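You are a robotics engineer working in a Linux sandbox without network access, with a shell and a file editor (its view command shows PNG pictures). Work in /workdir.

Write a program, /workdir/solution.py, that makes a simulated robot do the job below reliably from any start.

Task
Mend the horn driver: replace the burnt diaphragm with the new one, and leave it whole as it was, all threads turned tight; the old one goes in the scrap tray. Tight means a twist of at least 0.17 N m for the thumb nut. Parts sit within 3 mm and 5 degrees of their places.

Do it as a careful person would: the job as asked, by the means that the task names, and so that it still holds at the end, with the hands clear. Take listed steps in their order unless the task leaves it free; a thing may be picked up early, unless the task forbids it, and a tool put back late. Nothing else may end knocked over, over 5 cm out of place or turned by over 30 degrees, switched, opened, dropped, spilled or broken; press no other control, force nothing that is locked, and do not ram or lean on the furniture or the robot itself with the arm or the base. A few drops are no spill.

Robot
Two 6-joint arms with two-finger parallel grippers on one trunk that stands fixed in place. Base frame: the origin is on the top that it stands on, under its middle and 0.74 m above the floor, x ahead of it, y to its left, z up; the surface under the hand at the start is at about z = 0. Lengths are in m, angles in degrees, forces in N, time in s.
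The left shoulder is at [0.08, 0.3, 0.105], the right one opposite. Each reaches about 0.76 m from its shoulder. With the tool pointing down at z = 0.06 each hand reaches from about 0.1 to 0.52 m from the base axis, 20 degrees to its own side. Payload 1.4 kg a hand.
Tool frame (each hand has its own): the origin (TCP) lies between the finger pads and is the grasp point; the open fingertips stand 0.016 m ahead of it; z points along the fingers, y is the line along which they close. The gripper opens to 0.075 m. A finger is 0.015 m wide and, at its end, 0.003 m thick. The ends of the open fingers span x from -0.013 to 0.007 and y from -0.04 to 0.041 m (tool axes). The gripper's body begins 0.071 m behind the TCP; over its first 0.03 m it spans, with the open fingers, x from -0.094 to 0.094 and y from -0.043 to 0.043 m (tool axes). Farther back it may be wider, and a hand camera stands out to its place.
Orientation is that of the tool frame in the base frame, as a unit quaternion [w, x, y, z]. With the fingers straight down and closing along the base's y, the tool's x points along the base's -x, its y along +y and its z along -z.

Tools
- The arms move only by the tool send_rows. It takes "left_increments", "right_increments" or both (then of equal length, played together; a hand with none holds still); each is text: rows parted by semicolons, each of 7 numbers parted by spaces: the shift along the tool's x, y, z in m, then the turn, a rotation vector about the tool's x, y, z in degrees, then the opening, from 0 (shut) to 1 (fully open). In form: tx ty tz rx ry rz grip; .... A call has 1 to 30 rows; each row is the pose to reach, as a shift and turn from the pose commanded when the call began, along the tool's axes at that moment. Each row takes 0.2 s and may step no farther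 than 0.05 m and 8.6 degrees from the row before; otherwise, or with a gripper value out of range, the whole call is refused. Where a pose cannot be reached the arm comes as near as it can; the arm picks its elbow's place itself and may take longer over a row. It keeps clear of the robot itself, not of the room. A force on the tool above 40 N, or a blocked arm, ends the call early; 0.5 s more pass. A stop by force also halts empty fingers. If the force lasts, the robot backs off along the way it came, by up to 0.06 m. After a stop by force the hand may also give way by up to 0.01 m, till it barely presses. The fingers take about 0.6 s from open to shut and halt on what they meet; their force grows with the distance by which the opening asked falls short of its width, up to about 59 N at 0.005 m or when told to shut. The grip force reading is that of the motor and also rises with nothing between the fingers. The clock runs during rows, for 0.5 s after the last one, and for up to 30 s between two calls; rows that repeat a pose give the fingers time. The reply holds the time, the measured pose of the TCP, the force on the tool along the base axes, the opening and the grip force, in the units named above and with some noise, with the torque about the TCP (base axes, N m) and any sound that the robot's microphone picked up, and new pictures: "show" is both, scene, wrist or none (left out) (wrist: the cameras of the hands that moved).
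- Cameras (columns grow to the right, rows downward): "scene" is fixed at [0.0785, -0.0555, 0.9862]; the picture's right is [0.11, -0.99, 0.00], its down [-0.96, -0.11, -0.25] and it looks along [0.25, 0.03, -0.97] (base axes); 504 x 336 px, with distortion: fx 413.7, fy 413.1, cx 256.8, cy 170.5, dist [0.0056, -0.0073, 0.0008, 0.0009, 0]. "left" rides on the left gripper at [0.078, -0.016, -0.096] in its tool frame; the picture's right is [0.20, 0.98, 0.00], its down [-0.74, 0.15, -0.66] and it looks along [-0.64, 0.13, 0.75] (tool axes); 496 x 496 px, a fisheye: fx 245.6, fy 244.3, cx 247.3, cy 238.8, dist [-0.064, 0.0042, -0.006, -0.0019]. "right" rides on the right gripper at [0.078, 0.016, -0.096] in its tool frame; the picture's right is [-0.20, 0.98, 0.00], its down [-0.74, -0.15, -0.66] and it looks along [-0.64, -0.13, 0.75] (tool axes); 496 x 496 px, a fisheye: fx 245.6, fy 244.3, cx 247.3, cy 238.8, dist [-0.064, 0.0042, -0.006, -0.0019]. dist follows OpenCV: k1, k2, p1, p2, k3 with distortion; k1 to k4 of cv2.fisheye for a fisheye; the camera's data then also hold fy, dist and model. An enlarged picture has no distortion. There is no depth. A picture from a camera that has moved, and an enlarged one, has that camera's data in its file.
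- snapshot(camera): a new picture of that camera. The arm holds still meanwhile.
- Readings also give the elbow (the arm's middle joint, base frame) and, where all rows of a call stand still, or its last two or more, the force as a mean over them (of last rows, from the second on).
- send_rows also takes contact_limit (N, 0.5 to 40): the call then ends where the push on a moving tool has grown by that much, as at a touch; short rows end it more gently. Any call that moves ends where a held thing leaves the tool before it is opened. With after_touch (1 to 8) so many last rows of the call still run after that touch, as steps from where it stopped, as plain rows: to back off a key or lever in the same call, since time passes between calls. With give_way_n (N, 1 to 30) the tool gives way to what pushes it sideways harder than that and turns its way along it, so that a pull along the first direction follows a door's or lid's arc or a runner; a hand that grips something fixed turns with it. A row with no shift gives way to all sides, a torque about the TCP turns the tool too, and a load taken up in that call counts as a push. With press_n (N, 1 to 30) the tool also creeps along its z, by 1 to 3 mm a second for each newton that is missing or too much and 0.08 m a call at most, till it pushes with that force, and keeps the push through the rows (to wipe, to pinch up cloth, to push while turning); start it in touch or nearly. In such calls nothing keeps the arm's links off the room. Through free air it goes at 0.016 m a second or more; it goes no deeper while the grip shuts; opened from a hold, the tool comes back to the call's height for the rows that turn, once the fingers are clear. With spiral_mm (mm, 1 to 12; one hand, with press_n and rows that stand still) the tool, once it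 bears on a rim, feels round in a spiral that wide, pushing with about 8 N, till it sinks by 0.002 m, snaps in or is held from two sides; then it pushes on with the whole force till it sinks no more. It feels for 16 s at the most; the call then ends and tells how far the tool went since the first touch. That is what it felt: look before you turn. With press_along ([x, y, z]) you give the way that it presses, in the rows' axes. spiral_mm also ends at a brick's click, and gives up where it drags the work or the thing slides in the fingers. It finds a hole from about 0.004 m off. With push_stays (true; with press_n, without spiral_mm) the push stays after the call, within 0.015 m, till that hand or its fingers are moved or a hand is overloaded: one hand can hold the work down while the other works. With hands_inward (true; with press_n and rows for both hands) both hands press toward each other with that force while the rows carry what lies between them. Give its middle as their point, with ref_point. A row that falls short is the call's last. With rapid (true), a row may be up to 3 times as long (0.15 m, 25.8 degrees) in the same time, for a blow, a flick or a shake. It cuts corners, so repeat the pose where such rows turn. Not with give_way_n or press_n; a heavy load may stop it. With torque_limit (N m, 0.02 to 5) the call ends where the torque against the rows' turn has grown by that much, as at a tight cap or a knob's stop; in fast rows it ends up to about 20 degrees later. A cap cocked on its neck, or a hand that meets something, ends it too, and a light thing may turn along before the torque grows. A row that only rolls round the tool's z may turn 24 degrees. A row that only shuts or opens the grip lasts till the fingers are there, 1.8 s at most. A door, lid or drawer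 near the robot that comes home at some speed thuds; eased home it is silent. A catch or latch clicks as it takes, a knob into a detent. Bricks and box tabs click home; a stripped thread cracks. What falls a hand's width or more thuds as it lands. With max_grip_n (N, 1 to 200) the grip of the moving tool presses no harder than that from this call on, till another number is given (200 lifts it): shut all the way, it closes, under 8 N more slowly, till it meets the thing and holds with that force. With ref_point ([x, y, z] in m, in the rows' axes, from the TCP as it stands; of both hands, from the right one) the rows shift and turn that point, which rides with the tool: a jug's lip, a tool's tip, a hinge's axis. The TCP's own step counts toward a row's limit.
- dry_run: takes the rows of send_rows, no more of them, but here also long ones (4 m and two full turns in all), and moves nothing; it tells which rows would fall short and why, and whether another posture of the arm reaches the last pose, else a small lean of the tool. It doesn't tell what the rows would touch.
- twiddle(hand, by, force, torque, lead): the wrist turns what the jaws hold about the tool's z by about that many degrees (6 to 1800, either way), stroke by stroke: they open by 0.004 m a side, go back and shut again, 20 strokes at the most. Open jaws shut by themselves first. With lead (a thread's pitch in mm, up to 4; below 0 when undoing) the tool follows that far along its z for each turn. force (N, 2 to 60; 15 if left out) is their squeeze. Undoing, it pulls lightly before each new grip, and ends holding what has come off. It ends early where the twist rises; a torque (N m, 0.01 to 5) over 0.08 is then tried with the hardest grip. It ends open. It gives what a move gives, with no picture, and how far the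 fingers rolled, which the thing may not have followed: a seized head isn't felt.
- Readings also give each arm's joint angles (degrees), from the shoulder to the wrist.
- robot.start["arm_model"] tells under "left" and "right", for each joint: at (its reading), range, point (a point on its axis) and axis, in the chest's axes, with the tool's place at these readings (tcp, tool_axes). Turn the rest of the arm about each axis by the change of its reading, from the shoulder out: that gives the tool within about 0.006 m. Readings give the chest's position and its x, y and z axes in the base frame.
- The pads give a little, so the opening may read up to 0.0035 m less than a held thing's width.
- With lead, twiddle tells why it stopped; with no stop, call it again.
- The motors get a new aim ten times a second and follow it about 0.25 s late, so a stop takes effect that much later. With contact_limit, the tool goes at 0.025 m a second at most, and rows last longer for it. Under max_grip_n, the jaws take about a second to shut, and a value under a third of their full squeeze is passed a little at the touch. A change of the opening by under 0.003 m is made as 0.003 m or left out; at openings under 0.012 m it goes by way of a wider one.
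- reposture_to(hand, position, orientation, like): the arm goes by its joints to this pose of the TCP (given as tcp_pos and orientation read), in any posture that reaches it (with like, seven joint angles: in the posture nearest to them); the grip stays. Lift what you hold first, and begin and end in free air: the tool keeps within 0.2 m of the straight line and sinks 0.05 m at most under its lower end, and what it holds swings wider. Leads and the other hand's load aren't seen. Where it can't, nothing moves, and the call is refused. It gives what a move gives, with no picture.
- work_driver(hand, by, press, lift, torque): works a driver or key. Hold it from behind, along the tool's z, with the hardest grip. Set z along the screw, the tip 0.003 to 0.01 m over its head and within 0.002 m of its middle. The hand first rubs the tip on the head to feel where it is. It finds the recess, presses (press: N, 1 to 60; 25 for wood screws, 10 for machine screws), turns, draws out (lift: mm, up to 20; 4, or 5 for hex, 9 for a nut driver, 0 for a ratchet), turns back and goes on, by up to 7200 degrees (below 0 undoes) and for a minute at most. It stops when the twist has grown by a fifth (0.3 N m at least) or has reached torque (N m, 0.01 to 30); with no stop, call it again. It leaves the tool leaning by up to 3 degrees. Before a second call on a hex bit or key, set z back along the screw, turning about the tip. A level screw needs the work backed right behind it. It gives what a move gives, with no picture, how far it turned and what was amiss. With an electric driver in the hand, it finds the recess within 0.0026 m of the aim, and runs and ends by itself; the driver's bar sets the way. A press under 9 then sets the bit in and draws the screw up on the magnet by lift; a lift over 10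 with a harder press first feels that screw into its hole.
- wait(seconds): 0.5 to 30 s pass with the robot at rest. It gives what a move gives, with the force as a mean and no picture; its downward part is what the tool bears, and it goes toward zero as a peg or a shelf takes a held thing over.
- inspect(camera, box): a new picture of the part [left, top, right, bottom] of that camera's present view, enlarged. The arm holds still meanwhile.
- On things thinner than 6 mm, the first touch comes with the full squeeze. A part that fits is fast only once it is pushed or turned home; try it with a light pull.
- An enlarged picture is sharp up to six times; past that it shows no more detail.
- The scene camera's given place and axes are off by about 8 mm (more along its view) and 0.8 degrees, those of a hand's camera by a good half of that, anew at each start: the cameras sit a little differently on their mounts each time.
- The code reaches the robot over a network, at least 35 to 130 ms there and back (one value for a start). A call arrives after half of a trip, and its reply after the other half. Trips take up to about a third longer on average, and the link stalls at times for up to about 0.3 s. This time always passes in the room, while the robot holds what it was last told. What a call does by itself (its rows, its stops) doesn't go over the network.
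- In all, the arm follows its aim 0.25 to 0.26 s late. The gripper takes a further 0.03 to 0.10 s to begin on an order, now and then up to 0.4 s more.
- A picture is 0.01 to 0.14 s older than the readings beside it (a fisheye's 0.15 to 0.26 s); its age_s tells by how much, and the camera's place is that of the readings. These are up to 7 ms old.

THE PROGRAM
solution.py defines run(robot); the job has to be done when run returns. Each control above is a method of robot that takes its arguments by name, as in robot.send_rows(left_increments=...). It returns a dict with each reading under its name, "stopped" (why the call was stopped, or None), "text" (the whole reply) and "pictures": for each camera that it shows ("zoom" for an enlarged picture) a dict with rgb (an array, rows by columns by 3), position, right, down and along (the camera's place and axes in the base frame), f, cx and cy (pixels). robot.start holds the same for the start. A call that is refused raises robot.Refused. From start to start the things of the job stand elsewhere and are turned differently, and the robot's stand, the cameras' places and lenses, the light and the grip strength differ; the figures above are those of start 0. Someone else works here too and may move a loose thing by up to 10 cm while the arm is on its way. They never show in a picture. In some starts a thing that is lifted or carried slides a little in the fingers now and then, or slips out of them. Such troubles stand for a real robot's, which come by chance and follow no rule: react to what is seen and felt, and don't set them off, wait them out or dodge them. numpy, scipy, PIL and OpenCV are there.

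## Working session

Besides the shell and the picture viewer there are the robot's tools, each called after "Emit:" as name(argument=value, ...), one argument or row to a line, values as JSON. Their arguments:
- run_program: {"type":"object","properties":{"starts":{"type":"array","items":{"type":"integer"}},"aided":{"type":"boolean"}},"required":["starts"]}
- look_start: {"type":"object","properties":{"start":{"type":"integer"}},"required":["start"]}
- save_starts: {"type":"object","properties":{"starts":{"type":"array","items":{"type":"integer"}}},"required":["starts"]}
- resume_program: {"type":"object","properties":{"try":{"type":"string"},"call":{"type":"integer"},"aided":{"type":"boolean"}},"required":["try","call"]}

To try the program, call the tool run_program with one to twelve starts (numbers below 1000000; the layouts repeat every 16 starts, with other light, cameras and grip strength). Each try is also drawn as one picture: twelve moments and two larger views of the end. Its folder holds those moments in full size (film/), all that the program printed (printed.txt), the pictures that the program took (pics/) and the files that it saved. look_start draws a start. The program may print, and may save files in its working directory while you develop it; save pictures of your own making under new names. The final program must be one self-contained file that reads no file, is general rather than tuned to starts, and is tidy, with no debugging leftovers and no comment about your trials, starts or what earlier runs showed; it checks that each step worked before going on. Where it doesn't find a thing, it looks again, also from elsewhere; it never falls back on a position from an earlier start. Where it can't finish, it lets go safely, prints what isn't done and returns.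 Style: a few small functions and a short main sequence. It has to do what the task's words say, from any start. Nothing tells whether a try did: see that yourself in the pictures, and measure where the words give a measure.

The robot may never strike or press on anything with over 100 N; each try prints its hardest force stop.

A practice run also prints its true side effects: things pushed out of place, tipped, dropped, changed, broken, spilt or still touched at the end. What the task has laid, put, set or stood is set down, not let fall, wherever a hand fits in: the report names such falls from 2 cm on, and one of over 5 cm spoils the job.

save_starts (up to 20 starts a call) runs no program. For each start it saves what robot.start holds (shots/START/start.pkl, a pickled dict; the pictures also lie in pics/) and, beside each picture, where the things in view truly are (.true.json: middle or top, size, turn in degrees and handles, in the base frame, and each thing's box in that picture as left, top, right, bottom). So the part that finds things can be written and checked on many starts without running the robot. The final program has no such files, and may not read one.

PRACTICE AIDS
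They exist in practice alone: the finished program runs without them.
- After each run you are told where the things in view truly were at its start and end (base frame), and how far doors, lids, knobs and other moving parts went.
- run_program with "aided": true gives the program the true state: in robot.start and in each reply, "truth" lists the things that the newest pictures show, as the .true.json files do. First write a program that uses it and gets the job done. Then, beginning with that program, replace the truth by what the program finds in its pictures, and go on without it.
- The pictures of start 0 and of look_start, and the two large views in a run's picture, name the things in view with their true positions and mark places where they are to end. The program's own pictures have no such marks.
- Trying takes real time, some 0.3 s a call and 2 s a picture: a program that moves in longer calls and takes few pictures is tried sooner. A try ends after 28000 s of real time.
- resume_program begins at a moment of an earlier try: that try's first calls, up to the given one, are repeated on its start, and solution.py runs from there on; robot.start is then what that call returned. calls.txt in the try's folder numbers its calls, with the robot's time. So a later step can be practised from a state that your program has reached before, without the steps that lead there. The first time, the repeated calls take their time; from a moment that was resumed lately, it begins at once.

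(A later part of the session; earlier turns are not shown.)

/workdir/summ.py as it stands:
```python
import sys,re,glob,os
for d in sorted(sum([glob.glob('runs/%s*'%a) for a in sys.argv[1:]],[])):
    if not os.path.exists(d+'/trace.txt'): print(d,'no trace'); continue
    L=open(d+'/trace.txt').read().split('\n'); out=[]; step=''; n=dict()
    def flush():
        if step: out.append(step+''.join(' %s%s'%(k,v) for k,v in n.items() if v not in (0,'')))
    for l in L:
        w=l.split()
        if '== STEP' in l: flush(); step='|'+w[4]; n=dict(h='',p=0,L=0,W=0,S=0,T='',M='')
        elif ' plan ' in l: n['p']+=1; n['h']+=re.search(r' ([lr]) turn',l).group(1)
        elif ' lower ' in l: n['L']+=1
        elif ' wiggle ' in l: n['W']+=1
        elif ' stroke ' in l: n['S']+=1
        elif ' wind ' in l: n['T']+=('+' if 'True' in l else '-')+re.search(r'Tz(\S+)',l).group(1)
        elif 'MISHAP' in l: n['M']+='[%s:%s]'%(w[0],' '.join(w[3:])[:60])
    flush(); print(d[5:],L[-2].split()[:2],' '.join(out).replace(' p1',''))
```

Emit:
run_program(
  starts=[5,6,7,8,9,10,11,12,13,14,15],
)

```text
start 5: the program ran to its end; ended at 1129 s after 594 calls; force stops 0; side effects: none; picture: runs/031_start5/film.png
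truly, at the start (base frame, m): horn driver magnet middle [0.227, -0.053, 0.05], turned -79.0 degrees; new diaphragm middle [0.114, 0.085, 0.021], turned 94.0 degrees; back cover middle [0.237, -0.051, 0.078], turned -79.0 degrees; thumb nut middle [0.284, -0.042, 0.086], turned -79.0 degrees; thumb nut middle [0.19, -0.009, 0.086], turned -79.0 degrees; thumb nut middle [0.208, -0.107, 0.086], turned -79.0 degrees; scrap top [0.33, -0.245, 0.016], turned -90.0 degrees; orange band t-shirt middle [0.394, 0.395, 0.04], its own corners (two of the hem, then the upper outer ends) [[0.396, 0.325, 0.002], [0.362, 0.404, 0.002], [0.491, 0.406, 0.001], [0.324, 0.337, 0.001]], the middle of its top edge [0.451, 0.468, 0.009], 16% lying open; scrap tray middle [0.33, -0.245, 0.025], turned -90.0 degrees; yellow patch lead middle [0.391, -0.395, 0.003]; yellow patch plug middle [0.257, -0.381, 0.007], turned -101.0 degrees; green patch lead middle [0.391, -0.46, 0.003]; yellow patch plug middle [0.257, -0.409, 0.007], turned -167.0 degrees; horn driver leaflet middle [0.557, -0.13, 0.133], turned -95.0 degrees; green patch plug middle [0.257, -0.446, 0.007], turned -127.0 degrees; green patch plug middle [0.257, -0.474, 0.007], turned -100.0 degrees
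truly, at the end (base frame, m): horn driver magnet middle [0.228, -0.053, 0.05], turned -80.0 degrees; new diaphragm middle [0.227, -0.053, 0.069], turned 77.0 degrees; back cover middle [0.236, -0.052, 0.078], turned -80.0 degrees; thumb nut middle [0.285, -0.043, 0.086], turned 96.0 degrees; thumb nut middle [0.19, -0.009, 0.086], turned 65.0 degrees; thumb nut middle [0.208, -0.108, 0.086], turned 93.0 degrees; burnt diaphragm middle [0.333, -0.248, 0.027], turned -124.0 degrees; scrap top [0.33, -0.245, 0.016], turned -90.0 degrees; scrap tray middle [0.33, -0.245, 0.025], turned -90.0 degrees; yellow patch plug middle [0.257, -0.381, 0.007], turned -101.0 degrees; orange band t-shirt middle [0.394, 0.395, 0.04], its own corners (two of the hem, then the upper outer ends) [[0.396, 0.325, 0.001], [0.362, 0.404, 0.002], [0.491, 0.406, 0.001], [0.324, 0.337, 0.001]], the middle of its top edge [0.451, 0.467, 0.009], 16% lying open; yellow patch plug middle [0.257, -0.409, 0.007], turned -167.0 degrees; green patch plug middle [0.257, -0.446, 0.007], turned -127.0 degrees; yellow patch lead middle [0.391, -0.395, 0.003]; green patch plug middle [0.257, -0.474, 0.007], turned -100.0 degrees; green patch lead middle [0.391, -0.46, 0.003]
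The driver is mended.

start 6: the program ran to its end; ended at 1244 s after 683 calls; force stops 0; side effects: none; picture: runs/031_start6/film.png
truly, at the start (base frame, m): horn driver magnet middle [0.282, -0.036, 0.05], turned -66.0 degrees; new diaphragm middle [0.145, 0.136, 0.017], turned 12.0 degrees; back cover middle [0.291, -0.032, 0.078], turned -66.0 degrees; thumb nut middle [0.335, -0.013, 0.086], turned -66.0 degrees; thumb nut middle [0.236, -0.001, 0.086], turned -66.0 degrees; thumb nut middle [0.276, -0.094, 0.086], turned -66.0 degrees; scrap top [0.38, -0.245, 0.016], turned -90.0 degrees; scrap tray middle [0.38, -0.245, 0.025], turned -90.0 degrees; orange band t-shirt middle [0.444, 0.395, 0.04], its own corners (two of the hem, then the upper outer ends) [[0.446, 0.325, 0.001], [0.412, 0.404, 0.002], [0.541, 0.406, 0.001], [0.374, 0.337, 0.001]], the middle of its top edge [0.501, 0.468, 0.009], 16% lying open; yellow patch lead middle [0.441, -0.395, 0.003]; yellow patch plug middle [0.307, -0.381, 0.007], turned -101.0 degrees; yellow patch plug middle [0.307, -0.409, 0.007], turned -167.0 degrees; green patch plug middle [0.307, -0.446, 0.007], turned -127.0 degrees; green patch lead middle [0.441, -0.46, 0.003]; green patch plug middle [0.307, -0.474, 0.007], turned -100.0 degrees; horn driver leaflet middle [0.603, -0.088, 0.133], turned -96.0 degrees
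truly, at the end (base frame, m): horn driver magnet middle [0.281, -0.037, 0.05], turned -67.0 degrees; new diaphragm middle [0.282, -0.036, 0.069], turned 17.0 degrees; back cover middle [0.29, -0.033, 0.078], turned -68.0 degrees; thumb nut middle [0.335, -0.014, 0.086], turned -87.0 degrees; thumb nut middle [0.235, -0.002, 0.086], turned 31.0 degrees; thumb nut middle [0.274, -0.094, 0.086], turned 90.0 degrees; burnt diaphragm middle [0.383, -0.252, 0.027], turned -109.0 degrees; scrap top [0.38, -0.245, 0.016], turned -90.0 degrees; yellow patch plug middle [0.307, -0.381, 0.007], turned -101.0 degrees; scrap tray middle [0.38, -0.245, 0.025], turned -90.0 degrees; yellow patch plug middle [0.307, -0.409, 0.007], turned -167.0 degrees; green patch plug middle [0.307, -0.446, 0.007], turned -127.0 degrees; orange band t-shirt middle [0.444, 0.395, 0.04], its own corners (two of the hem, then the upper outer ends) [[0.446, 0.325, 0.001], [0.412, 0.404, 0.002], [0.541, 0.406, 0.001], [0.374, 0.337, 0.001]], the middle of its top edge [0.501, 0.468, 0.009], 16% lying open; green patch plug middle [0.307, -0.474, 0.007], turned -100.0 degrees; yellow patch lead middle [0.441, -0.395, 0.003]; green patch lead middle [0.441, -0.46, 0.003]
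the new diaphragm has slipped out of the fingers; trying again
the back cover is not where it was; trying again
The driver is mended.

start 7: the program ran to its end; ended at 1219 s after 622 calls; force stops 0; side effects: none; picture: runs/031_start7/film.png
truly, at the start (base frame, m): horn driver magnet middle [0.345, -0.029, 0.05], turned -91.0 degrees; new diaphragm middle [0.165, 0.049, 0.021], turned -110.0 degrees; back cover middle [0.354, -0.029, 0.078], turned -91.0 degrees; thumb nut middle [0.403, -0.03, 0.086], turned -91.0 degrees; thumb nut middle [0.317, 0.022, 0.086], turned -91.0 degrees; thumb nut middle [0.315, -0.079, 0.086], turned -91.0 degrees; scrap top [0.38, -0.245, 0.016], turned -90.0 degrees; scrap tray middle [0.38, -0.245, 0.025], turned -90.0 degrees; orange band t-shirt middle [0.444, 0.395, 0.04], its own corners (two of the hem, then the upper outer ends) [[0.446, 0.325, 0.001], [0.412, 0.404, 0.002], [0.541, 0.406, 0.001], [0.374, 0.337, 0.001]], the middle of its top edge [0.501, 0.468, 0.009], 16% lying open; yellow patch lead middle [0.441, -0.395, 0.003]; yellow patch plug middle [0.307, -0.381, 0.007], turned -101.0 degrees; yellow patch plug middle [0.307, -0.409, 0.007], turned -167.0 degrees; green patch plug middle [0.307, -0.446, 0.007], turned -127.0 degrees; green patch lead middle [0.441, -0.46, 0.003]; green patch plug middle [0.307, -0.474, 0.007], turned -100.0 degrees; driver board middle [0.32, -0.01, 0.006], turned -90.0 degrees
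truly, at the end (base frame, m): horn driver magnet middle [0.344, -0.028, 0.05], turned -91.0 degrees; new diaphragm middle [0.344, -0.028, 0.069], turned -121.0 degrees; back cover middle [0.354, -0.028, 0.078], turned -91.0 degrees; thumb nut middle [0.402, -0.03, 0.086], turned 164.0 degrees; thumb nut middle [0.317, 0.023, 0.086], turned 62.0 degrees; thumb nut middle [0.314, -0.078, 0.086], turned 82.0 degrees; burnt diaphragm middle [0.382, -0.251, 0.027], turned -125.0 degrees; scrap top [0.38, -0.245, 0.016], turned -90.0 degrees; yellow patch plug middle [0.307, -0.381, 0.007], turned -101.0 degrees; yellow patch plug middle [0.307, -0.409, 0.007], turned -167.0 degrees; scrap tray middle [0.38, -0.245, 0.025], turned -90.0 degrees; green patch plug middle [0.307, -0.446, 0.007], turned -127.0 degrees; green patch plug middle [0.307, -0.474, 0.007], turned -100.0 degrees; orange band t-shirt middle [0.444, 0.395, 0.04], its own corners (two of the hem, then the upper outer ends) [[0.446, 0.325, 0.001], [0.412, 0.404, 0.002], [0.541, 0.406, 0.001], [0.374, 0.337, 0.001]], the middle of its top edge [0.501, 0.468, 0.009], 16% lying open; yellow patch lead middle [0.441, -0.395, 0.003]; blue patch lead middle [0.1, -0.465, 0.003]
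The driver is mended.

start 8: the program ran to its end; ended at 1205 s after 619 calls; force stops 0; side effects: none; picture: runs/031_start8/film.png
truly, at the start (base frame, m): horn driver magnet middle [0.328, -0.04, 0.05], turned -124.0 degrees; new diaphragm middle [0.169, 0.026, 0.023], turned -166.0 degrees; back cover middle [0.336, -0.045, 0.078], turned -124.0 degrees; thumb nut middle [0.377, -0.073, 0.086], turned -124.0 degrees; thumb nut middle [0.332, 0.018, 0.086], turned -124.0 degrees; thumb nut middle [0.276, -0.066, 0.086], turned -124.0 degrees; scrap top [0.334, -0.279, 0.016], turned -90.0 degrees; scrap tray middle [0.334, -0.279, 0.025], turned -90.0 degrees; orange band t-shirt middle [0.394, 0.395, 0.04], its own corners (two of the hem, then the upper outer ends) [[0.396, 0.325, 0.001], [0.362, 0.404, 0.002], [0.491, 0.406, 0.001], [0.324, 0.337, 0.001]], the middle of its top edge [0.451, 0.468, 0.009], 16% lying open; yellow patch lead middle [0.391, -0.395, 0.003]; yellow patch plug middle [0.257, -0.381, 0.007], turned -101.0 degrees; green patch lead middle [0.391, -0.46, 0.003]; yellow patch plug middle [0.257, -0.409, 0.007], turned -167.0 degrees; green patch plug middle [0.257, -0.446, 0.007], turned -127.0 degrees; green patch plug middle [0.257, -0.474, 0.007], turned -100.0 degrees; driver board middle [0.273, -0.044, 0.006], turned -90.0 degrees
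truly, at the end (base frame, m): horn driver magnet middle [0.328, -0.04, 0.05], turned -124.0 degrees; new diaphragm middle [0.327, -0.04, 0.069], turned 167.0 degrees; back cover middle [0.336, -0.045, 0.078], turned -124.0 degrees; thumb nut middle [0.376, -0.073, 0.086], turned 34.0 degrees; thumb nut middle [0.332, 0.018, 0.086], turned 43.0 degrees; thumb nut middle [0.276, -0.065, 0.086], turned 41.0 degrees; burnt diaphragm middle [0.334, -0.284, 0.027], turned -163.0 degrees; scrap top [0.334, -0.279, 0.016], turned -90.0 degrees; scrap tray middle [0.334, -0.279, 0.025], turned -90.0 degrees; yellow patch plug middle [0.257, -0.381, 0.007], turned -101.0 degrees; orange band t-shirt middle [0.394, 0.395, 0.04], its own corners (two of the hem, then the upper outer ends) [[0.396, 0.325, 0.001], [0.362, 0.404, 0.002], [0.491, 0.406, 0.001], [0.324, 0.337, 0.001]], the middle of its top edge [0.451, 0.468, 0.009], 16% lying open; yellow patch plug middle [0.257, -0.409, 0.007], turned -167.0 degrees; green patch plug middle [0.257, -0.446, 0.007], turned -127.0 degrees; yellow patch lead middle [0.391, -0.395, 0.003]; green patch plug middle [0.257, -0.474, 0.007], turned -100.0 degrees; green patch lead middle [0.391, -0.46, 0.003]
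The driver is mended.

start 9: the program ran to its end; ended at 345 s after 220 calls; force stops 0; side effects: none; picture: runs/031_start9/film.png
truly, at the start (base frame, m): horn driver magnet middle [0.33, 0.036, 0.05], turned -106.0 degrees; new diaphragm middle [0.124, -0.071, 0.021], turned -104.0 degrees; back cover middle [0.339, 0.034, 0.078], turned -106.0 degrees; thumb nut middle [0.386, 0.02, 0.086], turned -106.0 degrees; thumb nut middle [0.316, 0.092, 0.086], turned -106.0 degrees; thumb nut middle [0.289, -0.004, 0.086], turned -106.0 degrees; scrap top [0.34, -0.249, 0.016], turned -89.0 degrees; orange band t-shirt middle [0.394, 0.395, 0.04], its own corners (two of the hem, then the upper outer ends) [[0.396, 0.325, 0.001], [0.362, 0.404, 0.002], [0.491, 0.406, 0.001], [0.324, 0.337, 0.001]], the middle of its top edge [0.451, 0.468, 0.009], 16% lying open; scrap tray middle [0.34, -0.249, 0.025], turned -89.0 degrees; yellow patch lead middle [0.391, -0.395, 0.003]; yellow patch plug middle [0.257, -0.381, 0.007], turned -101.0 degrees; green patch lead middle [0.391, -0.46, 0.003]; yellow patch plug middle [0.257, -0.409, 0.007], turned -167.0 degrees; green patch plug middle [0.257, -0.446, 0.007], turned -127.0 degrees; green patch plug middle [0.257, -0.474, 0.007], turned -100.0 degrees; horn driver leaflet middle [0.584, -0.114, 0.133], turned -100.0 degrees
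truly, at the end (base frame, m): horn driver magnet middle [0.33, 0.036, 0.05], turned -105.0 degrees; new diaphragm middle [0.123, -0.071, 0.021], turned -103.0 degrees; back cover middle [0.339, 0.034, 0.078], turned -105.0 degrees; thumb nut middle [0.386, 0.021, 0.092], turned 73.0 degrees; thumb nut middle [0.315, 0.092, 0.086], turned -105.0 degrees; thumb nut middle [0.289, -0.005, 0.086], turned -105.0 degrees; scrap top [0.34, -0.248, 0.016], turned -89.0 degrees; scrap tray middle [0.34, -0.248, 0.025], turned -89.0 degrees; yellow patch plug middle [0.257, -0.381, 0.007], turned -101.0 degrees; yellow patch plug middle [0.257, -0.409, 0.007], turned -167.0 degrees; orange band t-shirt middle [0.394, 0.395, 0.04], its own corners (two of the hem, then the upper outer ends) [[0.396, 0.325, 0.001], [0.362, 0.404, 0.002], [0.491, 0.406, 0.001], [0.324, 0.337, 0.001]], the middle of its top edge [0.451, 0.468, 0.009], 16% lying open; green patch plug middle [0.257, -0.446, 0.007], turned -127.0 degrees; yellow patch lead middle [0.391, -0.395, 0.003]; green patch plug middle [0.257, -0.474, 0.007], turned -100.0 degrees; green patch lead middle [0.391, -0.46, 0.003]; red patch lead middle [0.05, 0.445, 0.003]
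the thumb nut 1 does not come loose; trying again
the left hand was stopped: stopped in row 7 (left hand): the held thing left the tool; the commanded pose is now the measured one; trying again
the thumb nut 1 does not come loose; trying again
the left hand was stopped: stopped in row 8 (left hand): the held thing left the tool; the commanded pose is now the measured one; trying again
the thumb nut 1 does not come loose; trying again
the thumb nut 1 does not come loose; giving up
Not done: take off the thumb nut 1; take off the thumb nut 2; take off the thumb nut 3; take off the back cover; scrap the burnt diaphragm; put on the new diaphragm; put on the back cover; tighten the thumb nut 1; tighten the thumb nut 2; tighten the thumb nut 3

start 10: the program ran to its end; ended at 1123 s after 574 calls; force stops 0; side effects: none; picture: runs/031_start10/film.png
truly, at the start (base frame, m): horn driver magnet middle [0.269, 0.002, 0.05], turned -99.0 degrees; new diaphragm middle [0.117, 0.02, 0.021], turned -69.0 degrees; back cover middle [0.278, 0.001, 0.078], turned -99.0 degrees; thumb nut middle [0.326, -0.007, 0.086], turned -99.0 degrees; thumb nut middle [0.247, 0.056, 0.086], turned -99.0 degrees; thumb nut middle [0.233, -0.043, 0.086], turned -99.0 degrees; scrap top [0.33, -0.255, 0.016], turned -90.0 degrees; orange band t-shirt middle [0.394, 0.395, 0.04], its own corners (two of the hem, then the upper outer ends) [[0.396, 0.325, 0.001], [0.362, 0.404, 0.002], [0.491, 0.406, 0.001], [0.324, 0.337, 0.001]], the middle of its top edge [0.451, 0.468, 0.009], 16% lying open; scrap tray middle [0.33, -0.255, 0.025], turned -90.0 degrees; yellow patch lead middle [0.391, -0.395, 0.003]; yellow patch plug middle [0.257, -0.381, 0.007], turned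 -101.0 degrees; green patch lead middle [0.391, -0.46, 0.003]; yellow patch plug middle [0.257, -0.409, 0.007], turned -167.0 degrees; green patch plug middle [0.257, -0.446, 0.007], turned -127.0 degrees; green patch plug middle [0.257, -0.474, 0.007], turned -100.0 degrees; horn driver leaflet middle [0.582, -0.029, 0.133], turned -93.0 degrees
truly, at the end (base frame, m): horn driver magnet middle [0.269, 0.002, 0.05], turned -99.0 degrees; new diaphragm middle [0.268, 0.002, 0.069], turned -19.0 degrees; back cover middle [0.278, 0.0, 0.078], turned -100.0 degrees; thumb nut middle [0.326, -0.007, 0.086], turned 53.0 degrees; thumb nut middle [0.248, 0.056, 0.086], turned -4.0 degrees; thumb nut middle [0.232, -0.043, 0.086], turned 63.0 degrees; burnt diaphragm middle [0.334, -0.258, 0.027], turned -170.0 degrees; scrap top [0.33, -0.255, 0.016], turned -91.0 degrees; scrap tray middle [0.33, -0.255, 0.025], turned -91.0 degrees; yellow patch plug middle [0.257, -0.381, 0.007], turned -101.0 degrees; yellow patch plug middle [0.257, -0.409, 0.007], turned -167.0 degrees; orange band t-shirt middle [0.394, 0.395, 0.04], its own corners (two of the hem, then the upper outer ends) [[0.396, 0.325, 0.001], [0.362, 0.404, 0.002], [0.491, 0.406, 0.001], [0.324, 0.337, 0.001]], the middle of its top edge [0.451, 0.468, 0.009], 16% lying open; green patch plug middle [0.257, -0.446, 0.007], turned -127.0 degrees; yellow patch lead middle [0.391, -0.395, 0.003]; green patch plug middle [0.257, -0.474, 0.007], turned -100.0 degrees; green patch lead middle [0.391, -0.46, 0.003]
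The driver is mended.

start 11: the program ran to its end; ended at 515 s after 319 calls; force stops 0; side effects: none; picture: runs/031_start11/film.png
truly, at the start (base frame, m): horn driver magnet middle [0.339, -0.067, 0.05], turned -97.0 degrees; new diaphragm middle [0.236, 0.085, 0.023], turned 119.0 degrees; back cover middle [0.349, -0.069, 0.078], turned -97.0 degrees; thumb nut middle [0.397, -0.075, 0.086], turned -97.0 degrees; thumb nut middle [0.317, -0.014, 0.086], turned -97.0 degrees; thumb nut middle [0.304, -0.114, 0.086], turned -97.0 degrees; scrap top [0.38, -0.245, 0.016], turned -90.0 degrees; scrap tray middle [0.38, -0.245, 0.025], turned -90.0 degrees; orange band t-shirt middle [0.444, 0.395, 0.04], its own corners (two of the hem, then the upper outer ends) [[0.446, 0.325, 0.001], [0.412, 0.404, 0.002], [0.541, 0.406, 0.001], [0.374, 0.337, 0.001]], the middle of its top edge [0.501, 0.468, 0.009], 16% lying open; yellow patch lead middle [0.441, -0.395, 0.003]; yellow patch plug middle [0.307, -0.381, 0.007], turned -101.0 degrees; yellow patch plug middle [0.307, -0.409, 0.007], turned -167.0 degrees; green patch plug middle [0.307, -0.446, 0.007], turned -127.0 degrees; green patch lead middle [0.441, -0.46, 0.003]; green patch plug middle [0.307, -0.474, 0.007], turned -100.0 degrees; driver board middle [0.32, -0.01, 0.006], turned -90.0 degrees
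truly, at the end (base frame, m): horn driver magnet middle [0.351, -0.065, 0.05], turned -107.0 degrees; new diaphragm middle [0.236, 0.085, 0.023], turned 119.0 degrees; back cover middle [0.36, -0.067, 0.078], turned -107.0 degrees; thumb nut middle [0.321, 0.138, 0.022], turned -113.0 degrees; thumb nut middle [0.337, -0.008, 0.092], turned 4.0 degrees; thumb nut middle [0.309, -0.105, 0.086], turned -107.0 degrees; scrap top [0.38, -0.245, 0.016], turned -90.0 degrees; yellow patch plug middle [0.307, -0.381, 0.007], turned -101.0 degrees; scrap tray middle [0.38, -0.245, 0.025], turned -90.0 degrees; orange band t-shirt middle [0.444, 0.395, 0.04], its own corners (two of the hem, then the upper outer ends) [[0.446, 0.325, 0.001], [0.412, 0.404, 0.002], [0.541, 0.406, 0.001], [0.374, 0.337, 0.001]], the middle of its top edge [0.501, 0.468, 0.009], 16% lying open; yellow patch plug middle [0.307, -0.409, 0.007], turned -167.0 degrees; green patch plug middle [0.307, -0.446, 0.007], turned -127.0 degrees; green patch plug middle [0.307, -0.474, 0.007], turned -100.0 degrees; yellow patch lead middle [0.441, -0.395, 0.003]; green patch lead middle [0.441, -0.46, 0.003]; blue patch lead middle [0.1, -0.465, 0.003]
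the left hand was stopped: stopped in row 7 (left hand): the held thing left the tool; the commanded pose is now the measured one; trying again
the left hand was stopped: stopped in row 5 (left hand): the held thing left the tool; the commanded pose is now the measured one; trying again
the left hand was stopped: stopped in row 11 (left hand): the held thing left the tool; the commanded pose is now the measured one; trying again
the left hand was stopped: stopped in row 7 (left hand): the held thing left the tool; the commanded pose is now the measured one; trying again
the left hand was stopped: stopped in row 6 (left hand): the held thing left the tool; the commanded pose is now the measured one; trying again
the left hand was stopped: stopped in row 7 (left hand): the held thing left the tool; the commanded pose is now the measured one; trying again
the left hand was stopped: stopped in row 8 (left hand): the held thing left the tool; the commanded pose is now the measured one; trying again
the thumb nut 2 does not come loose; giving up
Not done: take off the thumb nut 2; take off the thumb nut 3; take off the back cover; scrap the burnt diaphragm; put on the new diaphragm; put on the back cover; tighten the thumb nut 1; tighten the thumb nut 2; tighten the thumb nut 3

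start 12: the program ran to its end; ended at 1281 s after 664 calls; force stops 0; side effects: none; picture: runs/031_start12/film.png
truly, at the start (base frame, m): horn driver magnet middle [0.353, -0.028, 0.05], turned -129.0 degrees; new diaphragm middle [0.16, -0.046, 0.02], turned -123.0 degrees; back cover middle [0.36, -0.033, 0.078], turned -129.0 degrees; thumb nut middle [0.398, -0.064, 0.086], turned -129.0 degrees; thumb nut middle [0.362, 0.03, 0.086], turned -129.0 degrees; thumb nut middle [0.299, -0.048, 0.086], turned -129.0 degrees; scrap top [0.38, -0.245, 0.016], turned -90.0 degrees; scrap tray middle [0.38, -0.245, 0.025], turned -90.0 degrees; orange band t-shirt middle [0.444, 0.395, 0.04], its own corners (two of the hem, then the upper outer ends) [[0.446, 0.325, 0.001], [0.412, 0.404, 0.002], [0.541, 0.406, 0.001], [0.374, 0.337, 0.001]], the middle of its top edge [0.501, 0.468, 0.009], 16% lying open; yellow patch lead middle [0.441, -0.395, 0.003]; yellow patch plug middle [0.307, -0.381, 0.007], turned -101.0 degrees; yellow patch plug middle [0.307, -0.409, 0.007], turned -167.0 degrees; green patch plug middle [0.307, -0.446, 0.007], turned -127.0 degrees; green patch lead middle [0.441, -0.46, 0.003]; green patch plug middle [0.307, -0.474, 0.007], turned -100.0 degrees; horn driver leaflet middle [0.62, -0.087, 0.133], turned -93.0 degrees
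truly, at the end (base frame, m): horn driver magnet middle [0.352, -0.028, 0.05], turned -129.0 degrees; new diaphragm middle [0.351, -0.028, 0.069], turned -123.0 degrees; back cover middle [0.359, -0.034, 0.078], turned -128.0 degrees; thumb nut middle [0.397, -0.064, 0.086], turned 41.0 degrees; thumb nut middle [0.361, 0.029, 0.086], turned 14.0 degrees; thumb nut middle [0.298, -0.048, 0.086], turned 51.0 degrees; burnt diaphragm middle [0.379, -0.251, 0.027], turned -162.0 degrees; scrap top [0.38, -0.245, 0.016], turned -90.0 degrees; yellow patch plug middle [0.307, -0.381, 0.007], turned -101.0 degrees; scrap tray middle [0.38, -0.245, 0.025], turned -90.0 degrees; yellow patch plug middle [0.307, -0.409, 0.007], turned -167.0 degrees; green patch plug middle [0.307, -0.446, 0.007], turned -127.0 degrees; green patch plug middle [0.307, -0.474, 0.007], turned -100.0 degrees; orange band t-shirt middle [0.444, 0.395, 0.04], its own corners (two of the hem, then the upper outer ends) [[0.446, 0.325, 0.001], [0.412, 0.404, 0.002], [0.541, 0.406, 0.001], [0.374, 0.337, 0.001]], the middle of its top edge [0.501, 0.468, 0.009], 16% lying open; yellow patch lead middle [0.441, -0.395, 0.003]; green patch lead middle [0.441, -0.46, 0.003]
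The driver is mended.

start 13: the program ran to its end; ended at 1186 s after 657 calls; force stops 0; side effects: none; picture: runs/031_start13/film.png
truly, at the start (base frame, m): horn driver magnet middle [0.33, -0.04, 0.05], turned -117.0 degrees; new diaphragm middle [0.183, 0.109, 0.023], turned 34.0 degrees; back cover middle [0.338, -0.044, 0.078], turned -117.0 degrees; thumb nut middle [0.382, -0.066, 0.086], turned -117.0 degrees; thumb nut middle [0.326, 0.018, 0.086], turned -117.0 degrees; thumb nut middle [0.281, -0.072, 0.086], turned -117.0 degrees; scrap top [0.388, -0.263, 0.016], turned -89.0 degrees; scrap tray middle [0.388, -0.263, 0.025], turned -89.0 degrees; orange band t-shirt middle [0.444, 0.395, 0.04], its own corners (two of the hem, then the upper outer ends) [[0.446, 0.325, 0.001], [0.412, 0.404, 0.002], [0.541, 0.406, 0.001], [0.374, 0.337, 0.001]], the middle of its top edge [0.501, 0.467, 0.009], 16% lying open; yellow patch lead middle [0.441, -0.395, 0.003]; yellow patch plug middle [0.307, -0.381, 0.007], turned -101.0 degrees; yellow patch plug middle [0.307, -0.409, 0.007], turned -167.0 degrees; green patch plug middle [0.307, -0.446, 0.007], turned -127.0 degrees; green patch lead middle [0.441, -0.46, 0.003]; green patch plug middle [0.307, -0.474, 0.007], turned -100.0 degrees; driver board middle [0.323, -0.029, 0.006], turned -89.0 degrees
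truly, at the end (base frame, m): horn driver magnet middle [0.329, -0.041, 0.05], turned -117.0 degrees; new diaphragm middle [0.328, -0.041, 0.069], turned 37.0 degrees; back cover middle [0.336, -0.045, 0.078], turned -117.0 degrees; thumb nut middle [0.38, -0.067, 0.086], turned -138.0 degrees; thumb nut middle [0.325, 0.017, 0.086], turned -128.0 degrees; thumb nut middle [0.28, -0.072, 0.086], turned 75.0 degrees; burnt diaphragm middle [0.39, -0.271, 0.027], turned -156.0 degrees; scrap top [0.387, -0.264, 0.016], turned -89.0 degrees; yellow patch plug middle [0.307, -0.381, 0.007], turned -101.0 degrees; scrap tray middle [0.387, -0.264, 0.025], turned -89.0 degrees; yellow patch plug middle [0.307, -0.409, 0.007], turned -167.0 degrees; green patch plug middle [0.307, -0.446, 0.007], turned -127.0 degrees; green patch plug middle [0.307, -0.474, 0.007], turned -100.0 degrees; orange band t-shirt middle [0.444, 0.395, 0.04], its own corners (two of the hem, then the upper outer ends) [[0.446, 0.325, 0.001], [0.412, 0.404, 0.002], [0.541, 0.406, 0.001], [0.374, 0.337, 0.001]], the middle of its top edge [0.501, 0.467, 0.009], 16% lying open; yellow patch lead middle [0.441, -0.395, 0.003]; red patch lead middle [0.1, 0.445, 0.003]
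the left hand was stopped: stopped in row 5 (left hand): the held thing left the tool; the commanded pose is now the measured one; trying again
The driver is mended.

start 14: the program ran to its end; ended at 1303 s after 665 calls; force stops 0; side effects: none; picture: runs/031_start14/film.png
truly, at the start (base frame, m): horn driver magnet middle [0.313, -0.043, 0.05], turned -92.0 degrees; new diaphragm middle [0.174, -0.067, 0.023], turned 76.0 degrees; back cover middle [0.323, -0.044, 0.078], turned -92.0 degrees; thumb nut middle [0.371, -0.045, 0.086], turned -92.0 degrees; thumb nut middle [0.286, 0.008, 0.086], turned -92.0 degrees; thumb nut middle [0.283, -0.092, 0.086], turned -92.0 degrees; scrap top [0.333, -0.272, 0.016], turned -90.0 degrees; scrap tray middle [0.333, -0.272, 0.025], turned -90.0 degrees; orange band t-shirt middle [0.394, 0.395, 0.04], its own corners (two of the hem, then the upper outer ends) [[0.396, 0.325, 0.001], [0.362, 0.404, 0.002], [0.491, 0.406, 0.001], [0.324, 0.337, 0.001]], the middle of its top edge [0.451, 0.468, 0.009], 16% lying open; yellow patch lead middle [0.391, -0.395, 0.003]; yellow patch plug middle [0.257, -0.381, 0.007], turned -101.0 degrees; green patch lead middle [0.391, -0.46, 0.003]; yellow patch plug middle [0.257, -0.409, 0.007], turned -167.0 degrees; green patch plug middle [0.257, -0.446, 0.007], turned -127.0 degrees; green patch plug middle [0.257, -0.474, 0.007], turned -100.0 degrees; horn driver leaflet middle [0.558, 0.054, 0.133], turned -87.0 degrees
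truly, at the end (base frame, m): horn driver magnet middle [0.313, -0.043, 0.05], turned -92.0 degrees; new diaphragm middle [0.313, -0.044, 0.069], turned 57.0 degrees; back cover middle [0.321, -0.044, 0.078], turned -93.0 degrees; thumb nut middle [0.371, -0.046, 0.086], turned 164.0 degrees; thumb nut middle [0.286, 0.008, 0.086], turned 67.0 degrees; thumb nut middle [0.282, -0.092, 0.086], turned 47.0 degrees; burnt diaphragm middle [0.332, -0.277, 0.027], turned -132.0 degrees; scrap top [0.332, -0.272, 0.016], turned -90.0 degrees; scrap tray middle [0.332, -0.272, 0.025], turned -90.0 degrees; yellow patch plug middle [0.257, -0.381, 0.007], turned -101.0 degrees; orange band t-shirt middle [0.394, 0.395, 0.04], its own corners (two of the hem, then the upper outer ends) [[0.396, 0.325, 0.001], [0.362, 0.404, 0.002], [0.491, 0.406, 0.001], [0.324, 0.337, 0.001]], the middle of its top edge [0.451, 0.468, 0.009], 16% lying open; yellow patch plug middle [0.257, -0.409, 0.007], turned -167.0 degrees; yellow patch lead middle [0.391, -0.395, 0.003]; green patch plug middle [0.257, -0.446, 0.007], turned -127.0 degrees; green patch plug middle [0.257, -0.474, 0.007], turned -100.0 degrees; green patch lead middle [0.391, -0.46, 0.003]
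The driver is mended.

start 15: the program ran to its end; ended at 1251 s after 672 calls; force stops 0; side effects: none; picture: runs/031_start15/film.png
truly, at the start (base frame, m): horn driver magnet middle [0.332, 0.006, 0.05], turned -81.0 degrees; new diaphragm middle [0.131, 0.111, 0.023], turned -90.0 degrees; back cover middle [0.341, 0.008, 0.078], turned -81.0 degrees; thumb nut middle [0.389, 0.015, 0.086], turned -81.0 degrees; thumb nut middle [0.295, 0.051, 0.086], turned -81.0 degrees; thumb nut middle [0.311, -0.048, 0.086], turned -81.0 degrees; scrap top [0.334, -0.246, 0.016], turned -90.0 degrees; orange band t-shirt middle [0.394, 0.395, 0.04], its own corners (two of the hem, then the upper outer ends) [[0.396, 0.325, 0.001], [0.362, 0.404, 0.002], [0.491, 0.406, 0.001], [0.324, 0.337, 0.001]], the middle of its top edge [0.451, 0.468, 0.009], 16% lying open; scrap tray middle [0.334, -0.246, 0.025], turned -90.0 degrees; yellow patch lead middle [0.391, -0.395, 0.003]; yellow patch plug middle [0.257, -0.381, 0.007], turned -101.0 degrees; green patch lead middle [0.391, -0.46, 0.003]; yellow patch plug middle [0.257, -0.409, 0.007], turned -167.0 degrees; green patch plug middle [0.257, -0.446, 0.007], turned -127.0 degrees; green patch plug middle [0.257, -0.474, 0.007], turned -100.0 degrees; horn driver leaflet middle [0.589, -0.026, 0.133], turned -80.0 degrees
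truly, at the end (base frame, m): horn driver magnet middle [0.331, 0.007, 0.05], turned -81.0 degrees; back cover middle [0.34, 0.008, 0.078], turned -80.0 degrees; thumb nut middle [0.388, 0.016, 0.086], turned -93.0 degrees; thumb nut middle [0.295, 0.052, 0.086], turned 95.0 degrees; thumb nut middle [0.31, -0.047, 0.086], turned 92.0 degrees; burnt diaphragm middle [0.335, -0.247, 0.027], turned -120.0 degrees; scrap top [0.334, -0.246, 0.016], turned -90.0 degrees; scrap tray middle [0.334, -0.246, 0.025], turned -90.0 degrees; yellow patch plug middle [0.257, -0.381, 0.007], turned -101.0 degrees; orange band t-shirt middle [0.394, 0.395, 0.04], its own corners (two of the hem, then the upper outer ends) [[0.396, 0.325, 0.001], [0.362, 0.404, 0.002], [0.491, 0.406, 0.001], [0.324, 0.337, 0.001]], the middle of its top edge [0.451, 0.468, 0.009], 16% lying open; yellow patch plug middle [0.257, -0.409, 0.007], turned -167.0 degrees; green patch plug middle [0.257, -0.446, 0.007], turned -127.0 degrees; yellow patch lead middle [0.391, -0.395, 0.003]; green patch plug middle [0.257, -0.474, 0.007], turned -100.0 degrees; green patch lead middle [0.391, -0.46, 0.003]; blue patch lead middle [0.05, -0.465, 0.003]
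the thumb nut 1 does not come loose; trying again
the left hand was stopped: stopped in row 11 (left hand): the held thing left the tool; the commanded pose is now the measured one; trying again
the thumb nut 1 is not where it was; trying again
The driver is mended.
```

```bash
cd /workdir; python3 summ.py 031 | cut -c1-330; sed -n '/STEP 2/,$p' runs/031_start9/trace.txt | head -60 | cut -c1-135
```

```text
031_start10 ['571', '1117'] |1 |2 hr L1 S15 |3 hl L1 S15 |4 hr L1 S15 |5 hl L1 |6 hr L1 |7 hl L1 |8 hl L1 |9 hr L1 S13 T+0.44 |10 hl L1 S13 T+0.51 |11 hr L1 S13 T+0.43
031_start11 ['316', '508'] |1 |2 hlll p3 L1 S28 M[97:the left hand was stopped: stopped in row 7 (left hand): the][120:the left hand was stopped: stopped in row 5 (left hand): the] |3 hllllll p6 S16 M[206:the left hand was stopped: stopped in row 11 (left hand): th][224:the left hand was stopped: stopped in row 7 (left hand): th
031_start12 ['661', '1275'] |1 M[7:the driver is not in view] |2 hr L1 S15 |3 hl L1 S15 |4 hr L1 S15 |5 hl L1 |6 hr L1 |7 hr L1 |8 hl L4 W14 |9 hr L2 W6 S13 T+0.52 |10 hl L1 S13 T-0.30+0.47 |11 hr L1 S13 T+0.44
031_start13 ['654', '1180'] |1 |2 hr L1 S14 |3 hr L1 S14 |4 hr L1 S15 |5 hl L1 |6 hr L1 |7 hl L1 |8 hll p2 L2 W6 M[367:the left hand was stopped: stopped in row 5 (left hand): the] |9 hr L1 S13 T+0.48 |10 hr L1 S13 T+0.44 |11 hr L1 S13 T+0.49
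031_start14 ['662', '1297'] |1 M[7:the driver is not in view] |2 hl L1 S18 |3 hl L1 S15 |4 hr L1 S15 |5 hr L1 |6 hr L1 |7 hr L1 |8 hr L2 W2 |9 hl L3 W7 S16 T-0.07+0.49 |10 hl L2 W1 S13 T+0.43 |11 hr L1 S13 T+0.42
031_start15 ['669', '1245'] |1 |2 hllll p4 L1 S14 M[84:the thumb nut 1 does not come loose][102:the left hand was stopped: stopped in row 11 (left hand): th] |3 hl L1 S15 |4 hr L1 S15 |5 hl L1 |6 hr L1 |7 hll p2 L1 |8 hl L1 |9 hlll p3 L1 S13 T+0.45 M[444:the thumb nut 1 is not where it was] |10 hl L1 S13 T+0.41 |11 hr L1 S13 T+0
031_start5 ['591', '1124'] |1 |2 hr L1 S15 |3 hr L1 S15 |4 hr L1 S15 |5 hl L1 |6 hr L1 |7 hl L1 |8 hl L1 |9 hr L1 S13 T+0.47 |10 hr L1 S13 T+0.43 |11 hr L1 S13 T+0.43
031_start6 ['680', '1238'] |1 |2 hr L1 S14 |3 hr L1 S15 |4 hr L1 S15 |5 hl L1 |6 hr L1 |7 hlll p3 L1 M[324:the new diaphragm has slipped out of the fingers] |8 hll p2 L1 M[381:the back cover is not where it was] |9 hr L3 W12 S13 T+0.48 |10 hr L2 W6 S12 T+0.45 |11 hr L1 S13 T+0.41
031_start7 ['619', '1213'] |1 |2 hr L1 S14 |3 hl L1 S15 |4 hr L1 S15 |5 hr L1 |6 hr L1 |7 hl L1 |8 hr L2 W6 |9 hr L2 W2 S13 T+0.42 |10 hl L1 S12 T+0.44 |11 hr L1 S13 T+0.49
031_start8 ['616', '1199'] |1 |2 hr L1 S15 |3 hl L1 S15 |4 hr L1 S15 |5 hl L1 |6 hr L1 |7 hr L1 |8 hl L1 |9 hr L2 W1 S13 T+0.51 |10 hl L2 W3 S13 T+0.54 |11 hr L1 S13 T+0.47
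031_start9 ['217', '339'] |1 |2 hllllll p6 S25 M[80:the thumb nut 1 does not come loose][100:the left hand was stopped: stopped in row 7 (left hand): the][131:the thumb nut 1 does not come loose][153:the left hand was stopped: stopped in row 8 (left hand): the][182:the thumb nut 1 does not come loose][211:the thumb nut 1 does no
  34   50 == STEP 2 take_off thumb nut 1
  34   50  plan thumb nut 1 l turn 0 lean 8 [386.6 22.8 76.0] t0.0 y-15.5
  37   59   grip 42 l [384.9 25.6 139.5] F[ 0.4 -0.7 -0.4] Tz0.02 w42.0 
  40   61   sight l f11 0.80 [1.2 0.5 0.6] [-0.09  0.06  0.06]
  41   61   fit thumb nut 1 on the driver f12 0.81 d[0.1 0.3 0.6] [386.7 23.1 76.6] t0.3 y-15.3
  41   61   note thumb nut 1 on the driver [386.6 22.8 76.6] t0.0 y-15.5
  47   70   stroke 90 1.1 [-2.3 -1.1 0.6] l [383.4 20.6 98.5] F[ 2.2 -3.   0.9] Tz-0.06 w22.6 
  49   76   stroke 90 1.6 [-1.4 -0.0 2.2] l [384.1 21.5 100.1] F[ 1.4 -0.5  1. ] Tz-0.07 w22.6 
  51   82   stroke 90 2.1 [-0.1 1.4 2.4] l [385.3 22.8 100.3] F[ 3.6 -3.9  2.8] Tz-0.03 w22.4 
  53   88   stroke 90 2.6 [0.3 2.2 2.5] l [385.7 23.6 100.4] F[ 0.9  0.2 -0.5] Tz-0.06 w22.4 
  55   94   stroke 90 3.1 [-0.1 1.4 2.9] l [385.4 22.9 100.8] F[ 2.6 -2.1  2.1] Tz-0.06 w22.6 
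  57  100   stroke 90 3.6 [-0.6 1.2 4.3] l [385.0 22.6 102.2] F[ 1.4 -2.5  0.3] Tz-0.03 w22.6 
  59  106   stroke 90 4.1 [-0.4 1.5 4.9] l [385.1 23.0 102.8] F[ 1.2 -1.5 -1. ] Tz-0.05 w22.4 
  61  112   stroke 90 4.6 [-0.5 1.4 5.1] l [384.9 22.8 103.0] F[ 2.3 -2.3  0.8] Tz-0.07 w22.6 
  63  118   stroke 90 5.0 [-0.5 1.7 6.0] l [384.9 23.1 103.9] F[ 3.1 -2.   1.9] Tz-0.05 w22.4 
  65  125   stroke 90 5.0 [-0.7 1.5 4.8] l [384.7 22.9 102.7] F[-0.3 -0.1 -2.6] Tz-0.03 w22.8 
  67  131   stroke 90 5.0 [-0.5 1.6 4.2] l [385.2 23.0 102.1] F[ 0.6 -1.3 -1.1] Tz-0.07 w22.8 
  69  137   stroke 90 5.0 [-0.5 1.9 6.3] l [385.0 23.3 104.2] F[-0.8  0.2 -0.2] Tz0.01 w22.6 
  71  143   stroke 90 5.0 [-4.4 -2.0 6.5] l [381.3 19.7 104.4] F[ 0.3  0.4 -1.8] Tz-0.46 w24.0 
  73  150   stroke 90 5.0 [-4.1 -2.3 6.9] l [381.5 19.5 104.8] F[ 1.6 -1.9  0.1] Tz-0.47 w24.0 
  76  153   sight l f13 0.78 [-0.0 0.2 -0.0] [0.21 0.2  0.02]
  79  156   grip 18 l [384.8 23.4 103.4] F[ 1.  -0.8  1.9] Tz0.01 w24.0 
  80  157  MISHAP the thumb nut 1 does not come loose
  86  164  RECOVERED l [384.6 23.1 103.8] F[-0.6  0.3 -0.6] Tz0.01 w35.9  r [276.9 -302.0 159.1] F[0.6 0.7 1.2] Tz-0.03 w75.0 
  86  164  plan thumb nut 1 l turn 0 lean 8 [386.6 22.8 82.2] t0.0 y-15.5
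  89  167   grip 42 l [385.0 23.9 140.3] F[ 0.1 -0.2 -0.2] Tz0.00 w41.8 
  92  169   sight l f14 0.78 [0.9 0.9 -0.8] [-0.14  0.02 -0.11]
  93  169   fit thumb nut 1 on the driver f15 0.79 d[0.1 0.1 0.1] [386.7 22.9 82.3] t0.3 y-21.4
  93  169   note thumb nut 1 on the driver [386.6 22.8 82.3] t0.0 y-15.5
 100  178   STOP l [398.2 13.3 107.1] F[ 0.5 -1.2  1.4] Tz-0.03 w16.8 stopped in row 7 (left hand): the held thing left the tool; the c
 100  178  MISHAP the left hand was stopped: stopped in row 7 (left hand): the held thing left the tool; the commanded pose is now the 
 106  184  RECOVERED l [400.4 11.2 107.4] F[-0.7  1.1 -1.1] Tz-0.01 w29.1  r [275.9 -301.8 157.5] F[ 0.6  0.2 -0.4] Tz0.01 w75.0 
 106  184  plan thumb nut 1 l turn 0 lean 8 [386.6 22.8 82.3] t0.0 y-15.5
 109  188   grip 42 l [385.2 23.0 140.4] F[ 0.  -0.5 -0.2] Tz0.03 w42.0 
 112  190   sight l f16 0.77 [-1.0 -0.8 -0.8] [ 0.14  0.13 -0.01]
 113  190   fit thumb nut 1 on the driver f17 0.79 d[0.1 0.2 0.3] [386.7 23.0 82.6] t0.3 y-21.3
 113  190   note thumb nut 1 on the driver [386.6 22.8 82.6] t0.0 y-15.5
 122  202   stroke 90 5.0 [-3.3 -0.8 2.3] l [382.7 20.8 100.2] F[ 1.7 -0.3  0.9] Tz-0.43 w24.0 
 124  208   stroke 90 5.0 [-4.2 -2.3 4.7] l [381.5 19.4 102.6] F[ 1.3 -1.6 -0.2] Tz-0.41 w24.0 
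 126  215   stroke 90 5.0 [-6.5 -4.0 4.3] l [379.3 17.9 102.3] F[-0.1 -1.6  0.8] Tz-0.57 w23.8 
 129  218   sight l f18 0.80 [0.6 -0.1 -0.2] [ 0.02 -0.01  0.19]
 130  219   grip 18 l [385.1 23.9 106.1] F[-0.1  1.9  0. ] Tz0.01 w23.8 
 131  220  MISHAP the thumb nut 1 does not come loose
 137  226  RECOVERED l [385.6 23.6 106.1] F[-0.9  0.3  0.6] Tz0.00 w35.9  r [274.4 -302.2 156.2] F[1.1 0.1 0.9] Tz0.01 w75.0 
 137  226  plan thumb nut 1 l turn 0 lean 8 [386.6 22.8 82.2] t0.0 y-15.5
 140  230   grip 42 l [384.3 24.9 138.0] F[ 0.1  0.4 -1. ] Tz0.00 w41.8 
 143  231   sight l f19 0.79 [-0.2 -0.2 0.3] [-0.02 -0.03  0.02]
 144  231   fit thumb nut 1 on the driver f20 0.78 d[0.4 0.1 0.2] [387.0 22.9 82.4] t0.3 y-21.5
 144  231   note thumb nut 1 on the driver [386.6 22.8 82.4] t0.0 y-15.5
 149  240   stroke 90 5.0 [-2.4 -0.6 6.3] l [383.4 21.1 104.2] F[ 2.  -3.2  2.4] Tz0.01 w24.0 
 151  246   stroke 90 5.0 [-2.6 -1.2 6.0] l [383.0 20.5 103.9] F[ 1.2 -1.3  0.5] Tz-0.22 w24.0 
 153  252   STOP l [399.0 19.0 105.5] F[ 2.3  0.8 -0.2] Tz-0.08 w17.9 stopped in row 8 (left hand): the held thing left the tool; the c
 153  252  MISHAP the left hand was stopped: stopped in row 8 (left hand): the held thing left the tool; the commanded pose is now the 
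 159  258  RECOVERED l [403.2 18.7 105.7] F[-1.   0.6 -0.3] Tz-0.03 w29.8  r [272.3 -302.0 153.5] F[-0.5 -0.2  0. ] Tz-0.01 w75.0 
 159  258  plan thumb nut 1 l turn 0 lean 8 [386.6 22.8 82.4] t0.0 y-15.5
 162  263   grip 42 l [384.7 25.9 141.1] F[ 0.6 -1.3  0.3] Tz0.04 w41.8 
 165  265   sight l f21 0.79 [0.2 0.0 0.2] [ 0.12 -0.11 -0.05]
 166  265   fit thumb nut 1 on the driver f22 0.83 d[0.1 0.2 0.0] [386.7 23.0 82.5] t0.3 y-15.9
 166  265   note thumb nut 1 on the driver [386.6 22.8 82.5] t0.0 y-15.5
 173  276   stroke 90 5.0 [-5.9 -3.4 2.1] l [380.1 18.3 100.0] F[-1.9 -1.3 -2.7] Tz-0.36 w24.1 
```

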